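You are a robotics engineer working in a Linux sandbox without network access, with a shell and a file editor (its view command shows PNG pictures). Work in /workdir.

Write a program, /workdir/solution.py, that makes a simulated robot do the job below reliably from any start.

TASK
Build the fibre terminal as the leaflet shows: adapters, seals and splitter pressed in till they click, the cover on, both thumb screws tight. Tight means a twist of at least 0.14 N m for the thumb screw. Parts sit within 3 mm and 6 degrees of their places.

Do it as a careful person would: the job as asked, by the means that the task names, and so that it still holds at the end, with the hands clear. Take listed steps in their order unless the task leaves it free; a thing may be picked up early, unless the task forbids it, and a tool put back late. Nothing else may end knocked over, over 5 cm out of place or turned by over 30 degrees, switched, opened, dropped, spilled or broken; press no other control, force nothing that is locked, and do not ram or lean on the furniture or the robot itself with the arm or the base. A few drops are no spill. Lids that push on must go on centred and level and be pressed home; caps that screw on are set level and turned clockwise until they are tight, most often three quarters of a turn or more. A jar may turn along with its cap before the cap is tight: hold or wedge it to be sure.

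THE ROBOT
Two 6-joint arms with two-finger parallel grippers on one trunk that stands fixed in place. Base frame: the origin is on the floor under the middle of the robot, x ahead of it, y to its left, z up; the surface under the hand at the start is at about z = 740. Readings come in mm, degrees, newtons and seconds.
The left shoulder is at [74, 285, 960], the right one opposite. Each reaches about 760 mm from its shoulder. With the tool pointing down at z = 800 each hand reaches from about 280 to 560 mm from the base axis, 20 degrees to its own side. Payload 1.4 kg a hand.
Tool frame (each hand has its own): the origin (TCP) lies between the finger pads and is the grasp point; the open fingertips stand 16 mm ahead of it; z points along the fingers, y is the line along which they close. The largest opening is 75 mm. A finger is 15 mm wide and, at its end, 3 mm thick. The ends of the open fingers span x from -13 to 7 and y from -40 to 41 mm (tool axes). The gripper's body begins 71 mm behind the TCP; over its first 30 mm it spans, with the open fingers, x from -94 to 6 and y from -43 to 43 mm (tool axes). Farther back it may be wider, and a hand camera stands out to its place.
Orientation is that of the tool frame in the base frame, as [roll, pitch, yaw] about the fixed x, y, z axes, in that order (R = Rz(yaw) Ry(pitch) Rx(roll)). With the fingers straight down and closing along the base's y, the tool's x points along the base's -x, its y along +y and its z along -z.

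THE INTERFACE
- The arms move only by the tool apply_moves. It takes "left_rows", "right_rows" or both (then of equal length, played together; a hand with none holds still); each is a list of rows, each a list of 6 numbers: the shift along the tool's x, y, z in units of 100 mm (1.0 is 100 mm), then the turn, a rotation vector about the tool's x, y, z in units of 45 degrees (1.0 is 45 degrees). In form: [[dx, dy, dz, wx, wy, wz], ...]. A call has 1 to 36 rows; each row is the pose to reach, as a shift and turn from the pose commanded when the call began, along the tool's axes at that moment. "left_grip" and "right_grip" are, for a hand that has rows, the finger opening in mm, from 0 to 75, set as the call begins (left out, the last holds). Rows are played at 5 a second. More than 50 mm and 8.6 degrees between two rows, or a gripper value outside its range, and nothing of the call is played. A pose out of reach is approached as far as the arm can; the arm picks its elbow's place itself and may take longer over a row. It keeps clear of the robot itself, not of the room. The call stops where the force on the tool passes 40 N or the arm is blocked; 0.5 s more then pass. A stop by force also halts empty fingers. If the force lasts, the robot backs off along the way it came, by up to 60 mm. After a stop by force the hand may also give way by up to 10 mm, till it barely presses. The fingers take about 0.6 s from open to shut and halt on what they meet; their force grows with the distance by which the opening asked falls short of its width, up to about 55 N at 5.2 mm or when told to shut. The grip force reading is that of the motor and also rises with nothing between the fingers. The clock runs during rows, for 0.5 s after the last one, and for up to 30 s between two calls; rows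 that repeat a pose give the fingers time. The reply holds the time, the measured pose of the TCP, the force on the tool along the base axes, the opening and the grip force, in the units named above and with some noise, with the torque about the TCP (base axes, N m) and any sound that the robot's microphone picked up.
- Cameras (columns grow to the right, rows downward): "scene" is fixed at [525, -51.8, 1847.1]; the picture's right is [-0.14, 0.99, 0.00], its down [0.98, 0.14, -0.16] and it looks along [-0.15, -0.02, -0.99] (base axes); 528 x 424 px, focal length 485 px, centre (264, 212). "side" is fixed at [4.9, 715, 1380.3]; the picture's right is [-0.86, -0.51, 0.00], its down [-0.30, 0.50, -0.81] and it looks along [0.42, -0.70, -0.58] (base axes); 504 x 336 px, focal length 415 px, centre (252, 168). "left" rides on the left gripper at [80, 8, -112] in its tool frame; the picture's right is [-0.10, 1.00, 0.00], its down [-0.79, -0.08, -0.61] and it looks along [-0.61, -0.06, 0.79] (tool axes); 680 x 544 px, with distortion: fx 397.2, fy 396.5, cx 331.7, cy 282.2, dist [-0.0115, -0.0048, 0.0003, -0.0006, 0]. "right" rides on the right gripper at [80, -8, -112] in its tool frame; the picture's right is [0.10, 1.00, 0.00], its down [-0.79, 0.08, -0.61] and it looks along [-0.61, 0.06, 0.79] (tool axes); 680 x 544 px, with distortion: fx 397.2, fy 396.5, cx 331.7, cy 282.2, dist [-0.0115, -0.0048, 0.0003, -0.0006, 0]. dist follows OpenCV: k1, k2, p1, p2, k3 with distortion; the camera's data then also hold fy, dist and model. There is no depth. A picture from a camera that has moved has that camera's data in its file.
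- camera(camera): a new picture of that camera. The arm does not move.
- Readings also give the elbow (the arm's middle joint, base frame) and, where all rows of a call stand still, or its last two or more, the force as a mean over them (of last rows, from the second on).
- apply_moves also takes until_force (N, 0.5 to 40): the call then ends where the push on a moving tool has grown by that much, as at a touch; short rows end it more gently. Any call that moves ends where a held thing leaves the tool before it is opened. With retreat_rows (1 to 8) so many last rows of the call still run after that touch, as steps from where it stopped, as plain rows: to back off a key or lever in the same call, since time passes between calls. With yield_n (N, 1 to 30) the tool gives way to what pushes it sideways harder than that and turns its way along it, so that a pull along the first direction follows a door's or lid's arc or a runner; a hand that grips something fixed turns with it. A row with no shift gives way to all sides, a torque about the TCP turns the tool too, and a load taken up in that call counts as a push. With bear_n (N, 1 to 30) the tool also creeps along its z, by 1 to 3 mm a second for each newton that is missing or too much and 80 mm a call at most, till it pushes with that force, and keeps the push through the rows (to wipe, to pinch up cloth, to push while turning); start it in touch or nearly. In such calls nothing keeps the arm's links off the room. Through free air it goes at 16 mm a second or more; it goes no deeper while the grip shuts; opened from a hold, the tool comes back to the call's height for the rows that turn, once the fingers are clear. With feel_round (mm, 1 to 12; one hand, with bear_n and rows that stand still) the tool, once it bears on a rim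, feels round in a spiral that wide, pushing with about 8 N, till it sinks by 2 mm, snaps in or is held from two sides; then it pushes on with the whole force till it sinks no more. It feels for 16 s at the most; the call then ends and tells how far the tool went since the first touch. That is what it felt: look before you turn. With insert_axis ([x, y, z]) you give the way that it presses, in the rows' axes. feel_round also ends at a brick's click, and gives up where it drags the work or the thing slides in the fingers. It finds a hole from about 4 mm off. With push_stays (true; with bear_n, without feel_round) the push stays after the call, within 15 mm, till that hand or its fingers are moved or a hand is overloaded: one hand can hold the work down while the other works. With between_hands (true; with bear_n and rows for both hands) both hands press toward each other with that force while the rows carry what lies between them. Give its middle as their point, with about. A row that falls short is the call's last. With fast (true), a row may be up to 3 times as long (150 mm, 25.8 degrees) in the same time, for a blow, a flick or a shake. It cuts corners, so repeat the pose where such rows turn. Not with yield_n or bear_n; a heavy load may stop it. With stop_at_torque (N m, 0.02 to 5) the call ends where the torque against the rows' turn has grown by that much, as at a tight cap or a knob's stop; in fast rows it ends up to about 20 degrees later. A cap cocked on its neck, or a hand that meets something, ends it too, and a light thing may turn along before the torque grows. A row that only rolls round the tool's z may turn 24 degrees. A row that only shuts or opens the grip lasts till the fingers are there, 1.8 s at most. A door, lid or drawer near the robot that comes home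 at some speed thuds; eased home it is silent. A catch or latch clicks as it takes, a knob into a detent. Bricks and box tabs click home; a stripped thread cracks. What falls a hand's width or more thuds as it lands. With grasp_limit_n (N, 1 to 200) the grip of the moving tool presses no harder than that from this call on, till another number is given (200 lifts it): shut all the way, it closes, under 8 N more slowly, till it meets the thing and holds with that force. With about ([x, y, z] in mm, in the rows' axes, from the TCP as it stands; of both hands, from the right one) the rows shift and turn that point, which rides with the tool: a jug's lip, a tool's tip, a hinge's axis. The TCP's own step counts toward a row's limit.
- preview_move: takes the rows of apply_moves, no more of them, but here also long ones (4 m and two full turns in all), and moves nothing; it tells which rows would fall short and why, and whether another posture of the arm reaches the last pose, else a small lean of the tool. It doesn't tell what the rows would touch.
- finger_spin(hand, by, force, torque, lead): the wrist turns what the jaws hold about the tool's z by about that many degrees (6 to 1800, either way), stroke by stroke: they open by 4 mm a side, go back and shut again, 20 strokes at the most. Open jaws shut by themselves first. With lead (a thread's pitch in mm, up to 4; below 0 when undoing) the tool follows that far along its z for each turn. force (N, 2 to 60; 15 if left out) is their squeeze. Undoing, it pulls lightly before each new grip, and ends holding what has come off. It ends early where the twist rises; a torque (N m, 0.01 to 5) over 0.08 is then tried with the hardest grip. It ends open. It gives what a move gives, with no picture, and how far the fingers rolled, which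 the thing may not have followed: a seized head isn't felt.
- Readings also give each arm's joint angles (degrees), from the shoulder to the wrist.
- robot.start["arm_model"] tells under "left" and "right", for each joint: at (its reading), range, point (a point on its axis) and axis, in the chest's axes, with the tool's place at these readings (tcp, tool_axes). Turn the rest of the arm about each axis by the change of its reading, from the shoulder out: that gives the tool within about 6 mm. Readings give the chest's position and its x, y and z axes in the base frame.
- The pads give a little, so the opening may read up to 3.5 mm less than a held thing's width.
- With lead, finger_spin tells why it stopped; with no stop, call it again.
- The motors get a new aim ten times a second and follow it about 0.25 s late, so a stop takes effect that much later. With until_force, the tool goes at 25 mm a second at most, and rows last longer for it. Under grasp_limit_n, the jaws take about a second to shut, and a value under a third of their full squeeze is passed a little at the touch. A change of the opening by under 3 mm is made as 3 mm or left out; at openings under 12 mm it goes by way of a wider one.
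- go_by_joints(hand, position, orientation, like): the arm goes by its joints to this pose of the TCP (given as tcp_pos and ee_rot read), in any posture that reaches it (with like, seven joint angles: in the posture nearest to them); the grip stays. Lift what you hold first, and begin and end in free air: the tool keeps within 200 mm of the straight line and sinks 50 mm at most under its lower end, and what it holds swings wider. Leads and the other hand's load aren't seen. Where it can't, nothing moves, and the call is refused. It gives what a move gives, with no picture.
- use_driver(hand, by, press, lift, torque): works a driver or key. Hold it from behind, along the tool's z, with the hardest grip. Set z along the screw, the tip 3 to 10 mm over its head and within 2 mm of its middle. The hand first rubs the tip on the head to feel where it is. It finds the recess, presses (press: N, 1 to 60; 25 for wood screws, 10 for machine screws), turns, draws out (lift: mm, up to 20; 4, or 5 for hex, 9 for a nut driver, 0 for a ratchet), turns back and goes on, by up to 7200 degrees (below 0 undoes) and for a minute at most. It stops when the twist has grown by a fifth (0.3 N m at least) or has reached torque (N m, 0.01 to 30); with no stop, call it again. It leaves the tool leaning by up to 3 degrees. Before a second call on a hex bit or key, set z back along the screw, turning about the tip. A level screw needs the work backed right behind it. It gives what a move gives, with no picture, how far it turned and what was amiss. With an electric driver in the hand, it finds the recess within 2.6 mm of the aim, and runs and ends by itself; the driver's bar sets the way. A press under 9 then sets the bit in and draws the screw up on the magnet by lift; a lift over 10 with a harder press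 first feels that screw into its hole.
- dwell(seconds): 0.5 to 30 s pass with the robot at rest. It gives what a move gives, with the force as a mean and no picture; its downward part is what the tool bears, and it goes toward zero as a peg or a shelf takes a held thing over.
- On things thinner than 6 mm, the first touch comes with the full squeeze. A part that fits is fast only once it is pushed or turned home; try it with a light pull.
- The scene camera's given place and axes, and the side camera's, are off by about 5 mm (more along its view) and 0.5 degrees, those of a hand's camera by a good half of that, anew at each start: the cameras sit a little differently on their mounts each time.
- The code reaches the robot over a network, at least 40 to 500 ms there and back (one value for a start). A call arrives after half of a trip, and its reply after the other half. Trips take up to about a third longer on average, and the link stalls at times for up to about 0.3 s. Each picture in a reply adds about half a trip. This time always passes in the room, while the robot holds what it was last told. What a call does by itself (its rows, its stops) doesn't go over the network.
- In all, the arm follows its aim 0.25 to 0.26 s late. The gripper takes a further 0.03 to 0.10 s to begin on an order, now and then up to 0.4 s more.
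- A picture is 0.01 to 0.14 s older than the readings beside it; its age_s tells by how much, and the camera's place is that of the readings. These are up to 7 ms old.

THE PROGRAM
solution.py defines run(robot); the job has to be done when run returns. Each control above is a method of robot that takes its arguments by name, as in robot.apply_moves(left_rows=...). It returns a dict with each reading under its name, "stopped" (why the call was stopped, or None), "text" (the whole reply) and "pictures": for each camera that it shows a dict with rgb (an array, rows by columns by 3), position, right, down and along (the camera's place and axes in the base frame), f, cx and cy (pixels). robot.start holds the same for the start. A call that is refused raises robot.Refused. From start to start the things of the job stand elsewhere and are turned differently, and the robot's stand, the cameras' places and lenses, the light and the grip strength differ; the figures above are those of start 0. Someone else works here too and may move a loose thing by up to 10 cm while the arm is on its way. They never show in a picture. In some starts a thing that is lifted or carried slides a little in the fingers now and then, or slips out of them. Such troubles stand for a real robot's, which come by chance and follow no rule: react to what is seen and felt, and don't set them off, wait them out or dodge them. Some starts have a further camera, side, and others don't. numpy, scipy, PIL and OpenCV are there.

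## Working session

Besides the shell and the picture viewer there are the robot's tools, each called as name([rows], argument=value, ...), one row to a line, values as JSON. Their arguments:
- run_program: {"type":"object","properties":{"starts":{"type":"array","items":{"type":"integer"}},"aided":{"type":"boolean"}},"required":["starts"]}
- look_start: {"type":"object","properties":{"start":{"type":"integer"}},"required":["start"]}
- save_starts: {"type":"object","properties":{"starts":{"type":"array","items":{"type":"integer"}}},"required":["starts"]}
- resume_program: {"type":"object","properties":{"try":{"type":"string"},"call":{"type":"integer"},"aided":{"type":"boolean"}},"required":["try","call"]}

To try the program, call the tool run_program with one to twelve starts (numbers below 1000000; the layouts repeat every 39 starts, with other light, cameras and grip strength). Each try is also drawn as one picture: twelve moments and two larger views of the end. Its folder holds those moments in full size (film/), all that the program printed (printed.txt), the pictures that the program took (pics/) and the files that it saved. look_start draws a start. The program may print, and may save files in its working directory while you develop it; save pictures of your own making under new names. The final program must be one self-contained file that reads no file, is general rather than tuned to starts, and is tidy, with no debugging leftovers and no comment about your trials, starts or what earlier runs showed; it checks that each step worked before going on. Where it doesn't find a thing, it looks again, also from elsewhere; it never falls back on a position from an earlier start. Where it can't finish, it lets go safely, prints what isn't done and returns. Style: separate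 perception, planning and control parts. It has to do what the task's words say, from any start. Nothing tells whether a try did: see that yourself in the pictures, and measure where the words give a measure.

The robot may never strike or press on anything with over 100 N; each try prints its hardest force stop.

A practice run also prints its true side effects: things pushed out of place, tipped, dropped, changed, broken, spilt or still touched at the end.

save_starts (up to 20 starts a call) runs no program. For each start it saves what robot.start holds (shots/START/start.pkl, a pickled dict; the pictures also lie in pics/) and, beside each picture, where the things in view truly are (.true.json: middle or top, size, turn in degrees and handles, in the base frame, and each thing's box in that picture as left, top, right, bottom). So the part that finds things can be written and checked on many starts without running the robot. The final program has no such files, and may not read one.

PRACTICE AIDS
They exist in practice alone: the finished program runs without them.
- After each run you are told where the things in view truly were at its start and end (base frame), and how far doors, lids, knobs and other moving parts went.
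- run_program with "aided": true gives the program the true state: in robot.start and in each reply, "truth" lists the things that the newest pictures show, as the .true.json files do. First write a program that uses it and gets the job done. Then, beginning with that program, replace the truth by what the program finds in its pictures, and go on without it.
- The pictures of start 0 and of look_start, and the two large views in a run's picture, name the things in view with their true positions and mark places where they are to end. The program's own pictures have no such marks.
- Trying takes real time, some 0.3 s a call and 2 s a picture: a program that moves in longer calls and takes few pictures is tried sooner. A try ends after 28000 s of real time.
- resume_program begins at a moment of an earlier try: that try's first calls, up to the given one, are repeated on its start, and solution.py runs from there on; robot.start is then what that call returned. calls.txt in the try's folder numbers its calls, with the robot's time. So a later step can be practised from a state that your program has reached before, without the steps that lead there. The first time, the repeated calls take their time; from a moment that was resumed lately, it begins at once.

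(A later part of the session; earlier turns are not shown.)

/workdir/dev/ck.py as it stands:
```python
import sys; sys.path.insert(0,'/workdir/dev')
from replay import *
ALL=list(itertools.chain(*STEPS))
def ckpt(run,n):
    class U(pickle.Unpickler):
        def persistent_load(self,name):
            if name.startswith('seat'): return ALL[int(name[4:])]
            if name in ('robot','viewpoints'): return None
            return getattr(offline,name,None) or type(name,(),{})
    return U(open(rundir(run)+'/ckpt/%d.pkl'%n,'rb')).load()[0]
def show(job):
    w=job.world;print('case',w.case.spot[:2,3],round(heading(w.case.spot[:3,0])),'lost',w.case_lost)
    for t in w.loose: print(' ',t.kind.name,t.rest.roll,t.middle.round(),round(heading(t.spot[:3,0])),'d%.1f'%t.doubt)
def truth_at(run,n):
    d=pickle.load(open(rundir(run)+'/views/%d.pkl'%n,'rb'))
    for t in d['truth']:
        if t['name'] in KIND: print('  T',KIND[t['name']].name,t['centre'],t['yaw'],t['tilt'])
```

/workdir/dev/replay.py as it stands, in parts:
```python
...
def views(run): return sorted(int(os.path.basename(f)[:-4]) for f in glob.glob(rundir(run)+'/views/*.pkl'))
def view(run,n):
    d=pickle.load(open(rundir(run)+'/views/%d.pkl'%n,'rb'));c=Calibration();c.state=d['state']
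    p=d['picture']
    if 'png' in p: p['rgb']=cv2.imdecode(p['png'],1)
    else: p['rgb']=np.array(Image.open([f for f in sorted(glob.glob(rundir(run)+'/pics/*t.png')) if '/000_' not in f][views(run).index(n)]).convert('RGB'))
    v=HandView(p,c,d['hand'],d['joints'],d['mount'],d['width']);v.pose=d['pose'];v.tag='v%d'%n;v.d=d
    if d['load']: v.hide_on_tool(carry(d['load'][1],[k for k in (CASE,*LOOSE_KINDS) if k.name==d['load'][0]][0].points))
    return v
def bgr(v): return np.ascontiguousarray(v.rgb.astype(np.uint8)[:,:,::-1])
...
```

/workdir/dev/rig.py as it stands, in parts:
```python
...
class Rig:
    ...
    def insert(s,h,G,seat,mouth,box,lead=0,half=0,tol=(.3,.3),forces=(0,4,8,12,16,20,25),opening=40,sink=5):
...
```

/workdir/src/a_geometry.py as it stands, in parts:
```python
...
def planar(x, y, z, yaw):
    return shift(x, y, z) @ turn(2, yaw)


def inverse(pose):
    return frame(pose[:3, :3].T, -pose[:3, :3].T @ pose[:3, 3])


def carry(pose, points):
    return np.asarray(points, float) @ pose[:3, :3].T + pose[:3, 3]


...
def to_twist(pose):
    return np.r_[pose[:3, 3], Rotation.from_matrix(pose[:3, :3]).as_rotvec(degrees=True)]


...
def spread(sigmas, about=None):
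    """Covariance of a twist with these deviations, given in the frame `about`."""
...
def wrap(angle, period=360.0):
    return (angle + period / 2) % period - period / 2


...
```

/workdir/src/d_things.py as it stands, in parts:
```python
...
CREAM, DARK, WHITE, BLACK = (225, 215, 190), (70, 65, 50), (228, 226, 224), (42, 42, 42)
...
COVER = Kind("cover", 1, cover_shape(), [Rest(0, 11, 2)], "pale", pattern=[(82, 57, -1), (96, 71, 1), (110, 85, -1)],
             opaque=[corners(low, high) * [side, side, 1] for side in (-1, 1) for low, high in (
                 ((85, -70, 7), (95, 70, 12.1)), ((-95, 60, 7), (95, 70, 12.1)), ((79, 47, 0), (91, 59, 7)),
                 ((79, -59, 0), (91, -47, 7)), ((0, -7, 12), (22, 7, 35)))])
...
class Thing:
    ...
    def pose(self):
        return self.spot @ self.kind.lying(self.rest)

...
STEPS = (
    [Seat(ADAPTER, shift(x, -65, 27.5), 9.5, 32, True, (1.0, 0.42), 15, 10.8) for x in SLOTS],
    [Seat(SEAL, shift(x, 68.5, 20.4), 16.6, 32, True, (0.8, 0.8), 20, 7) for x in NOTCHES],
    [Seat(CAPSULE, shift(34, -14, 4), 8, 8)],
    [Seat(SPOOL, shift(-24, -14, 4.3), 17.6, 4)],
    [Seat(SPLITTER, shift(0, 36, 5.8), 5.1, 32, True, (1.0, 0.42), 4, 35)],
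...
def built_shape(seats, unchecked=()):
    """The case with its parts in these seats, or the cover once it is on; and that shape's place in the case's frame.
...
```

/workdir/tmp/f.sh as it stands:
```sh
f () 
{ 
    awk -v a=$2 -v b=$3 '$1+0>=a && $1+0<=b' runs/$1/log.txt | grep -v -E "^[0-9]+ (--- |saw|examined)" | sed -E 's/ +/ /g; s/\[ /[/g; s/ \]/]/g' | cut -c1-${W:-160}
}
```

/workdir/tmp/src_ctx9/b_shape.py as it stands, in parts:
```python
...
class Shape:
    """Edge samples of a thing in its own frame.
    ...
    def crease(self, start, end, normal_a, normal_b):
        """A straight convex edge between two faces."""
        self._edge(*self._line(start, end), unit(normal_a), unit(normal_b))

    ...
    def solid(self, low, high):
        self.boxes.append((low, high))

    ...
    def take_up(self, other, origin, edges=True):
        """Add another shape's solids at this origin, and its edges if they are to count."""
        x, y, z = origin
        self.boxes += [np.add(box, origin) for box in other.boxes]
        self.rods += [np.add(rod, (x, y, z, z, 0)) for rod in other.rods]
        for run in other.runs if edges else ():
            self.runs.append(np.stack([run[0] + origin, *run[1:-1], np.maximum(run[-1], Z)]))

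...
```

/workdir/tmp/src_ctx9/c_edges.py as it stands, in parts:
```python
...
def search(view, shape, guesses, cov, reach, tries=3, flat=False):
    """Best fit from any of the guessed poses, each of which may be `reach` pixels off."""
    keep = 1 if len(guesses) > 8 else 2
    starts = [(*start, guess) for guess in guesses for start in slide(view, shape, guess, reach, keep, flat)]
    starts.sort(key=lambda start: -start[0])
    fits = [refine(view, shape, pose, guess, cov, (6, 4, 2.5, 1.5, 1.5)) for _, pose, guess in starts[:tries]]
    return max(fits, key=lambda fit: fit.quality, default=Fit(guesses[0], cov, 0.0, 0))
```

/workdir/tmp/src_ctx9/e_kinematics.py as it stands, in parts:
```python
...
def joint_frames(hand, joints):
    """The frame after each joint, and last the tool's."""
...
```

```bash
cd /workdir; . tmp/f.sh; W=150 f 035_start3 653 900 | grep -v -E "^[0-9]+ (held|case v)" | head -70; grep -E "TROUBLE" runs/035_start3/log.txt
```

```text
653 === PHASE assemble
677 HOP screw right cost=0.42 at=[347.36 -177.46 792.79] rolls=[64 0] tilt=19.0 askew=False goal=0 to=[341.8 -159.]
688 gripped screw width=20.3 due=21.5 off=[-1.38 0.75 -1.08 0.15 0.24 0.19]
703 tap nudge=[0. 0.] before=[-1.52 -0.13 2.47] after=[2.1 -0.06 -5.54]
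705 press force=4 off=[-0.72 0.71 2.94] read=[-0.7 -0.7 4.6] heard=None
706 pressed offset=[1.08 -1.65 3.99] clicked=False entered=False
720 tap nudge=[0. 1.21] before=[-4.71 1.44 6.79] after=[1.84 0.72 -5.01]
722 press force=4 off=[-0.49 -0.26 3.06] read=[-0.7 -1. 5.1] heard=None
723 pressed offset=[0.75 -0.15 4.09] clicked=False entered=False
729 tap nudge=[0. -1.21] before=[-3.81 -1.25 5.56] after=[2.37 -3.47 -1.97]
741 tap nudge=[1.1 0.61] before=[-1.78 0.65 4.31] after=[2.33 0.17 -5.55]
743 press force=4 off=[-0.18 0.41 3.07] read=[-1.2 -0.5 4.8] heard=None
744 pressed offset=[1.22 -1.02 4.06] clicked=False entered=False
756 tap nudge=[-1.1 -0.61] before=[-3.96 -0.5 4.6] after=[2.02 -0.76 -5.56]
758 press force=4 off=[-0.62 0.29 3.11] read=[0.5 -0.8 6.1] heard=None
759 pressed offset=[1.21 -1.73 4.16] clicked=False entered=False
769 tap nudge=[1.1 -0.61] before=[-3.18 -0.27 5.89] after=[2.1 -0.92 -5.47]
771 press force=4 off=[0.23 0.69 2.81] read=[1.1 -2.9 5.] heard=None
772 pressed offset=[1.14 -2.32 3.84] clicked=False entered=False
783 tap nudge=[-1.1 0.61] before=[-4.93 0.86 5.78] after=[2.06 0.29 -5.51]
785 press force=4 off=[-0.21 0.38 2.88] read=[-2.2 -0.4 5.4] heard=None
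786 pressed offset=[0.24 -1.09 4.15] clicked=False entered=False
793 tap nudge=[0. 2.42] before=[-3.95 2.86 5.73] after=[3.79 0.14 -1.87]
800 tap nudge=[0. -2.42] before=[-4.64 -2.24 7.32] after=[1.19 -4.93 -1.85]
809 tap nudge=[2.2 0.] before=[-0.29 0.26 3.92] after=[2.89 -0.44 -5.16]
811 press force=4 off=[0.33 -0.09 2.99] read=[-0.1 -0.5 5.5] heard=None
812 pressed offset=[1.71 -0.97 3.76] clicked=False entered=False
819 tap nudge=[-2.2 0.] before=[-5.28 0.28 4.43] after=[1.34 -0.19 -5.67]
821 press force=4 off=[-0.99 0.87 2.95] read=[-0.6 -0.1 4.8] heard=None
822 pressed offset=[0.42 -1.39 3.71] clicked=False entered=False
828 tap nudge=[1.32 1.87] before=[-2.24 2.31 5.49] after=[3.4 0.28 -4.29]
830 press force=4 off=[0.23 0.1 2.56] read=[-0.1 0.7 6.3] heard=None
831 pressed offset=[1.66 0.01 4.03] clicked=False entered=False
838 tap nudge=[-1.32 -1.87] before=[-5.75 -1.69 5.99] after=[1.81 -3.34 -1.76]
847 tap nudge=[1.32 -1.87] before=[-4.86 -1.74 9.08] after=[3.92 -4.93 -1.78]
854 tap nudge=[-1.32 1.87] before=[-4.63 2.04 4.98] after=[2.13 0.65 -5.63]
856 press force=4 off=[-1.12 0.45 3.] read=[1.1 -1.7 4.5] heard=None
857 pressed offset=[0.99 0.13 3.72] clicked=False entered=False
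858 TROUBLE the screw does not enter its seat
864 down screw off=[-1.93 -0.47 0.9 0.03 0.2 -0.23]
867 HOP screw right cost=0.52 at=[447.32 -210.55 752.58] rolls=[64 0] tilt=14.0 askew=False goal=0 to=[341.86 -158.66]
874 gripped screw width=20.3 due=21.5 off=[-0.46 -0.29 -1.1 -0.04 0.09 0.05]
885 tap nudge=[0. 0.] before=[-2.72 0.02 4.02] after=[1.42 -0.72 -4.88]
887 press force=4 off=[-0.44 0.72 3.35] read=[-0.3 -0.7 6.1] heard=None
888 pressed offset=[0.66 -2.24 4.69] clicked=False entered=False
858 TROUBLE the screw does not enter its seat
1022 TROUBLE the screw does not enter its seat
1201 TROUBLE the screw does not enter its seat
1370 TROUBLE the screw does not enter its seat
1535 TROUBLE the screw does not enter its seat
1594 TROUBLE the right arm stopped short: stopped in row 4 (right hand): the arm was blocked (forearm on something outside); the commanded pose is now the measured one
1769 TROUBLE the screw does not enter its seat
1941 TROUBLE the screw does not enter its seat
```

```bash
cd /workdir; cat > tmp/c3.py <<'E'
import sys; sys.path.insert(0,'/workdir/dev')
from replay import *
ALL=list(itertools.chain(*STEPS))
def lower():
    shape=Shape(CREAM,2.0,hollow=True)
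    shape.solid((-95,-70,0),(95,70,37))
    for sx in (-1,1):
        for sy in (-1,1): shape.crease((sx*95,sy*70,0),(sx*95,sy*70,36),sx*X,sy*Y)
    for s in ALL[:4]: shape.take_up(s.kind.shape,s.place[:3,3],True)
    shape.take_up(COVER.shape,np.array([0,0,30.5]),False)
    return shape
sh=lower()
for a in sys.argv[1:]:
    run,ns=a.split(':')
    for n in map(int,ns.split(',')):
        v=view(run,n);d=v.d
        g=inverse(v.pose)@d['case']
        cs,pl=built_shape(tuple(ALL[:11]))
        f=search(v,cs,[g@pl],spread((3,3,2,1,1,2)),10)
        base=f.pose@inverse(pl)
        f2=search(v,sh,[base],spread((3,3,0.01,0.01,0.01,1.5)),8)
        ts={t['name']:t for t in d['truth']};c=ts.get('terminal case');k=ts.get('terminal cover')
        tr=(carry(inverse(planar(*c['centre'][:2],0,c['yaw'])),np.r_[k['centre'][:2],0])[:2],wrap(k['yaw']-c['yaw'],180)) if c and k else ''
        print(run,n,'cover q%.2f n%d case q%.2f n%d'%(f.quality,f.count,f2.quality,f2.count),'cover rel case',to_twist(inverse(f2.pose)@base)[[0,1,5]],'truth',tr)
E
python tmp/c3.py 034_start3:595,629,646,648,650,655,657,665 034_start25:788,862 034_start5:782,836 034_start18:548,616 034_start6:733,779; grep -E "centred|in seat cover" runs/03[34]_*/log.txt | sed -E 's/ +/ /g' | cut -c1-150
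```

```text
034_start3 595 cover q0.90 n344 case q0.87 n156 cover rel case [-0.26  0.39  0.38] truth (array([-0.5 ,  0.87]), 1.0)
034_start3 629 cover q0.90 n336 case q0.86 n160 cover rel case [-0.13  0.53  0.26] truth (array([-0.5 ,  0.87]), 1.0)
034_start3 646 cover q0.87 n338 case q0.85 n141 cover rel case [-0.19  1.45 -0.29] truth (array([-1.  ,  1.73]), 0.0)
034_start3 648 cover q0.83 n338 case q0.71 n136 cover rel case [-0.6   1.3  -0.04] truth (array([-1.  ,  1.73]), 0.0)
034_start3 650 cover q0.91 n168 case q0.78 n275 cover rel case [-1.25  2.09 -0.45] truth (array([-1.  ,  1.73]), 0.0)
034_start3 655 cover q0.88 n246 case q0.73 n284 cover rel case [-0.11  1.37 -0.36] truth (array([-1.  ,  1.73]), 0.0)
034_start3 657 cover q0.88 n382 case q0.94 n106 cover rel case [ 0.04  1.58 -0.5 ] truth (array([-1.  ,  1.73]), 0.0)
034_start3 665 cover q0.86 n359 case q0.69 n230 cover rel case [ 0.07  1.57 -0.58] truth (array([-1.  ,  1.73]), 0.0)
034_start25 788 cover q0.88 n352 case q0.88 n157 cover rel case [-0.08  0.35  0.24] truth (array([0., 0.]), 1.0)
034_start25 862 cover q0.89 n334 case q0.97 n132 cover rel case [-0.35  0.35  0.06] truth (array([-0.98,  1.02]), 0.0)
034_start5 782 cover q0.90 n335 case q0.77 n174 cover rel case [0.37 0.79 0.12] truth (array([0.28, 0.96]), 0.0)
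034_start5 836 cover q0.87 n347 case q0.85 n181 cover rel case [ 0.48  0.52 -0.15] truth (array([0.28, 0.96]), 0.0)
034_start18 548 cover q0.91 n335 case q0.83 n162 cover rel case [0.08 0.09 0.41] truth (array([0., 0.]), 0.0)
034_start18 616 cover q0.84 n345 case q0.91 n160 cover rel case [-0.17 -0.74 -0.04] truth (array([ 0., -1.]), 0.0)
034_start6 733 cover q0.90 n334 case q0.89 n162 cover rel case [-0.05  0.98  0.47] truth (array([0., 1.]), 1.0)
034_start6 779 cover q0.88 n333 case q0.87 n181 cover rel case [-0.38  0.23 -0.03] truth (array([-1.,  0.]), 0.0)
runs/033_start12/log.txt:636 in seat cover q=0.87 n=225 off=[-0.23 -1.69 0.67 -0.05 0.02 0.02] top=0.78
runs/033_start9/log.txt:652 in seat cover q=0.81 n=229 off=[ 0.88 -0.4 1.52 3.32 -0.23 0.01] top=5.96
runs/033_start9/log.txt:665 in seat cover q=0.89 n=296 off=[-0.4 0.08 0.14 -0.14 -0.06 -0.01] top=0.41
runs/034_start18/log.txt:513 centred after=[ 0.95 1.45 -1.4 ]
runs/034_start18/log.txt:521 in seat cover q=0.89 n=265 off=[-0.08 1.18 -0.02 0.15 0.04 -0.03] top=0.23
runs/034_start25/log.txt:744 centred after=[ 0.1 0.26 -5.8 ]
runs/034_start25/log.txt:752 in seat cover q=0.87 n=280 off=[-0.05 0.71 -0.14 -0.25 0.2 -0.03] top=0.51
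runs/034_start3/log.txt:561 centred after=[-0.51 -0.42 -5.21]
runs/034_start3/log.txt:569 in seat cover q=0.9 n=278 off=[-0.27 0.65 0.25 0.19 0.14 0.33] top=0.72
runs/034_start5/log.txt:748 centred after=[-0.03 -0.31 -6.33]
runs/034_start5/log.txt:756 in seat cover q=0.91 n=267 off=[ 0.56 1.02 0.09 0.22 -0.01 0.08] top=0.37
runs/034_start6/log.txt:671 centred after=[ 0.16 0.13 -6.32]
runs/034_start6/log.txt:679 in seat cover q=0.89 n=264 off=[ 0.77 1.86 -0.22 -0.13 0. -0.01] top=-0.06
```

```bash
cd /workdir; . tmp/f.sh; W=190 f 035_start3 1535 1600 | grep -v -E "^[0-9]+ (held|case v|press)" | head -20; grep -n -A14 "def _tap" src/n_hand.py; grep -n -A20 "    def run" src/n_hand.py | head -22
```

```text
1535 TROUBLE the screw does not enter its seat
1541 down screw off=[1.85 -0.04 0.51 0.08 -0.41 -0.31]
1544 HOP screw right cost=0.1 at=[452.59 -210.16 751.18] rolls=[90 0] tilt=45.0 askew=False goal=0 to=[341.25 -156.59]
1550 gripped screw width=20.3 due=21.5 off=[0.69 -0.57 0.77 0.07 -0.15 -0.08]
1562 tap nudge=[0. 0.] before=[-5.18 1.52 7.62] after=[-3.67 -1.31 5.42]
1578 tap nudge=[0. 1.21] before=[-11.99 5.72 28.25] after=[-12.23 5.77 26.79]
1581 case re-placed
1594 REPLY heard=None stopped=stopped in row 4 (right hand): the arm was blocked (forearm on something outside); the commanded pose is now the measured one
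1594 TROUBLE the right arm stopped short: stopped in row 4 (right hand): the arm was blocked (forearm on something outside); the commanded pose is now the measured one
1600 down screw off=[0.7 -0.46 4.29 0.23 -0.56 0.03]
241:    def _tap(self, x, y, case_doubt):
242-        """Dip the toe at this point of the mouth. Tells whether it seems to have gone in."""
243-        self.arm.line(self._tool((x, y, 6)), 8)
244-        if not self.hand.look(case_doubt)[1]:
245-            self.hand.rise(30)
246-            self._approach(x, y)
247-            self.arm.line(self._tool((x, y, 6)), 8)
248-        self.arm.aim(self._toe, self._mouth @ shift(x, y), 0.35 * np.add(self.seat.play, (bool(self.seat.toe), 0)))
249-        before = self._offset  # DEV
250-        self.arm.dip(self._toe, self._offset[2] + self.sink)
251-        trace("tap", nudge=(x, y), before=before, after=self._offset)  # DEV
252-        if -0.47 * self.sink < self._offset[2] < -0.25 * self.sink:
253-            self.arm.dip(self._toe, 2.5)
254-            trace("deeper", after=self._offset)  # DEV
255-            return self._offset[2] < -0.47 * self.sink - 0.6
298:    def run(self):
299-        hand, seat, case_doubt = self.hand, self.seat, 0.5
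300-        taps = (2.2 * bool(seat.toe), seat.aside) + (TAPS[:, ::-1] if seat.aside else TAPS) * seat.play
301-        self._approach(*taps[0])
302-        for x, y in taps:
303-            sunk = self._tap(x, y, case_doubt)
304-            if sunk and seat.toe:
305-                self._straighten()
306-            if sunk and seat.aside:
307-                self._centre()
308-            over = self._offset[:2] if seat.toe or seat.aside else (self._offset[:2] + (x, y)) / 2
309-            if sunk and self._press(*over) and (seat.clicks or self._level()):
310-                hand.release()
311-                return hand.confirm(seat, self._clicked)
312-            case_doubt = 2.0 if sunk else 0.5
313-            hand.rise(10 - min(self._offset[2], 0))
314-        raise Trouble(f"the {seat.kind.name} does not enter its seat")
315-
316-
317-SCREW_PITCH, SCREW_TRAVEL, SCREW_OPENING, SCREW_PUSH = 0.8, 5.0, 35.0, 10.0
318-FREE_LAG, TWIST_PER_LAG = 0.9, np.radians(JOINT_STIFFNESS[5])  # degrees at most; N m a degree
--
```

```bash
cd /workdir; python - <<'E'
import sys; sys.path.insert(0,'/workdir/dev')
from ck import *
ims=[]
for n in views('035_start3'):
    if 1550<n<1600:
        v=view('035_start3',n);d=v.d
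        fr=joint_frames(d['hand'],d['joints'])
        print(n,d['joints'].round(),'tcp',(d['pose']@inverse(d['mount']))[:3,3].round(),'elbow',fr[2][:3,3].round(),'wrist',fr[3][:3,3].round(),fr[4][:3,3].round(), 'z',(d['pose']@inverse(d['mount']))[:3,2].round(2))
        ims.append(cv2.resize(bgr(v),None,fx=.6,fy=.6))
while len(ims)%4: ims.append(ims[0]*0)
cv2.imwrite('tmp/a.png',np.vstack([np.hstack(ims[k:k+4]) for k in range(0,len(ims),4)]))
for n in (689,700,701,876,880):
    try:
        d=view('035_start3',min(views('035_start3'),key=lambda m:abs(m-n))).d;print(n,d['joints'].round(),(d['pose']@inverse(d['mount']))[:3,2].round(2))
    except Exception as e: print(e)
E
```

```text
1552 [  0.  38.  99.  44.  47. -99.] tcp [ 454. -220.  808.] elbow [ 242. -300. 1168.] wrist [ 453. -299. 1031.] [ 452. -300.  957.] z [-0.02  0.71 -0.71]
1554 [ -1.  30. 118.  46.  49.  63.] tcp [ 342. -167.  854.] elbow [ 211. -302. 1189.] wrist [ 392. -304. 1013.] [ 374. -303.  942.] z [-0.18  0.68 -0.71]
1558 [ -4.  48. 113.  46.  35.  50.] tcp [ 345. -165.  816.] elbow [ 276. -314. 1136.] wrist [ 412. -322.  923.] [ 378. -320.  858.] z [-0.2   0.85 -0.49]
1565 [ -5.  61. 102.  69.  25.  27.] tcp [ 350. -169.  830.] elbow [ 309. -323. 1089.] wrist [ 440. -334.  874.] [ 383. -329.  827.] z [-0.21  0.95 -0.24]
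1581 [-5. 64. 95. 80. 22. 16.] tcp [ 364. -172.  845.] elbow [ 317. -324. 1074.] wrist [ 459. -337.  867.] [ 396. -331.  829.] z [-0.19  0.97 -0.17]
1598 [ 16.  37.  94.  42.  83. -53.] tcp [ 449. -209.  807.] elbow [ 233. -252. 1170.] wrist [ 448. -192. 1052.] [ 455. -189.  979.] z [ 0.05  0.16 -0.99]
689 [ 22.  14. 119.  45.  72. -90.] [-0.09  0.32 -0.94]
700 [ -1.  27. 134.  20.  48.  82.] [-0.    0.7  -0.72]
701 [ -1.  27. 134.  20.  48.  82.] [-0.    0.7  -0.72]
876 [ 14.  34.  99.  42.  78. -82.] [ 0.    0.24 -0.97]
880 [ -3.  25. 133.  26.  42.  79.] [ 0.    0.77 -0.64]
```

View /workdir/tmp/a.png

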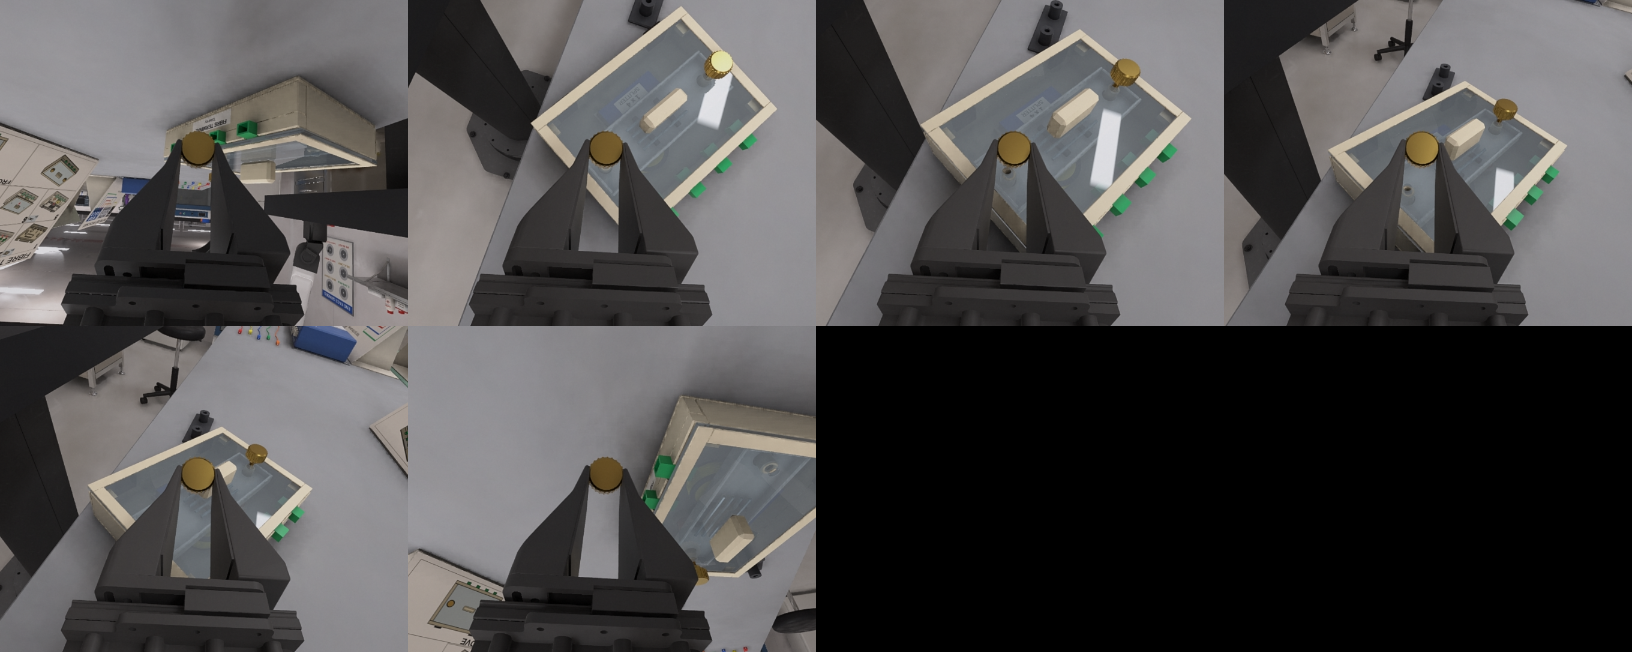

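```bash
cd /workdir; . tmp/f.sh; W=190 f 035_start3 1550 1600 | grep -E "held"; python - <<'E'
import glob,re,numpy as np
# how often did the tracked pose change within a hold?
for f in sorted(glob.glob('/workdir/runs/03[345]_*/log.txt')):
    last=None
    for l in open(f):
        if ' gripped ' in l: last=None
        m=re.match(r'(\d+) held (\w+) \S+ q=(\S+) off=\[(.*?)\]',l)
        if m:
            o=np.array(m[4].split(),float)
            if last is not None and np.abs(o-last).max()>0.05: print(f[14:-8],m[1],m[2],m[3],np.round(o-last,1))
            last=o
E
```

```text
1552 held screw v1552 q=0.86 off=[0.66 0.03 1.11 -0. 0.31 -0.] seen=[5.51 0.86 9.06 -0.74 17.34 -0.72]
1554 held screw v1554 q=0.89 off=[-1.62 -0.88 -7.86 0.91 -16.13 0.84] seen=[0.77 -0.13 1.15 0.15 0.9 0.15]
1558 held screw v1558 q=0.82 off=[-4.55 -1.17 -10.15 1.7 -30.67 1.48] seen=[-4.5 -0.54 -0.82 0.93 -13.64 0.82]
1565 held screw v1565 q=0.86 off=[-4.66 -1.49 -12.17 2.7 -35.78 1.94] seen=[-5.45 -1.01 -2.86 1.87 -18.75 1.38]
1581 held screw v1581 q=0.75 off=[-4.66 -1.49 -12.17 2.7 -35.78 1.94] seen=[-4.97 -1.31 -3.44 3.02 -18.46 1.7]
1598 held screw v1598 q=0.86 off=[-4.66 -1.49 -12.17 2.7 -35.78 1.94] seen=[-5.25 -1.19 -3.41 2.94 -19.29 1.59]
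033_start1 297 seal 0.83 [ 1.3  0.   0.6 -0.5 12.   0.3]
033_start1 301 seal 0.88 [ -1.2   0.   -0.8   0.1 -11.2  -0.5]
033_start1 460 deck 0.8 [ 1.7  0.2  7.  -0.3 -0.1  0.1]
033_start1 522 cover 0.66 [ 0.8 -0.1  2.3  0.4 -0.1 -0. ]
033_start1 524 cover 0.8 [-1.   0.1  0.3  0.1  0.2 -0. ]
033_start1 566 cover 0.79 [-0.7 -0.1  3.4  0.1 -1.2 -0. ]
033_start1 589 cover 0.82 [-0.6 -0.2  6.1 -0.2 -2.7  0.2]
033_start1 652 cover 0.82 [ 0.8  0.1  3.   0.2 -0.7 -0.2]
033_start12 309 seal 0.97 [ 0.  -0.   1.2  0.   0.7  0.3]
033_start12 539 cover 0.73 [4.4 0.1 0.1 0.  0.  0. ]
033_start12 550 cover 0.83 [ 1.1 -0.1  0.1  0.  -0.  -0.1]
033_start12 558 cover 0.76 [-1.1  0.   0.1  0.   0.   0. ]
033_start18 455 deck 0.81 [0.7 0.2 4.3 0.7 2.2 0.2]
033_start18 563 cover 0.73 [ 1.   0.   6.6 -0.1 -0.7 -0.1]
033_start18 565 cover 0.8 [ 4.4  0.  -0.8  0.   0.2 -0. ]
033_start18 569 cover 0.76 [-4.4 -0.1  0.8  0.1 -0.   0. ]
033_start18 638 cover 0.68 [ 1.6  0.   2.2  0.1 -0.4 -0. ]
033_start18 743 cover 0.78 [ 1.8 -0.   6.9  0.  -1.   0. ]
033_start9 338 seal 0.89 [ 1.6 -0.2 -1.2  0.2  3.7 -0.2]
033_start9 612 cover 0.78 [ 0.7 -0.1 -0.2  0.1 -0.1  0. ]
033_start9 633 cover 0.74 [-1.5  0.  -0.3 -0.   0.  -0. ]
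034_start3 544 cover 0.79 [-0.  -0.4 -0.1 -0.7 -0.1 -0.2]
034_start5 582 spool 0.82 [ 0.5 -0.   2.2  0.2  3.8 -0.3]
035_start3 1374 screw 0.91 [-3.4  0.   1.7  0.3 -5.4  0.2]
035_start3 1554 screw 0.89 [ -2.3  -0.9  -9.    0.9 -16.4   0.8]
035_start3 1558 screw 0.82 [ -2.9  -0.3  -2.3   0.8 -14.5   0.6]
035_start3 1565 screw 0.86 [-0.1 -0.3 -2.   1.  -5.1  0.5]
```

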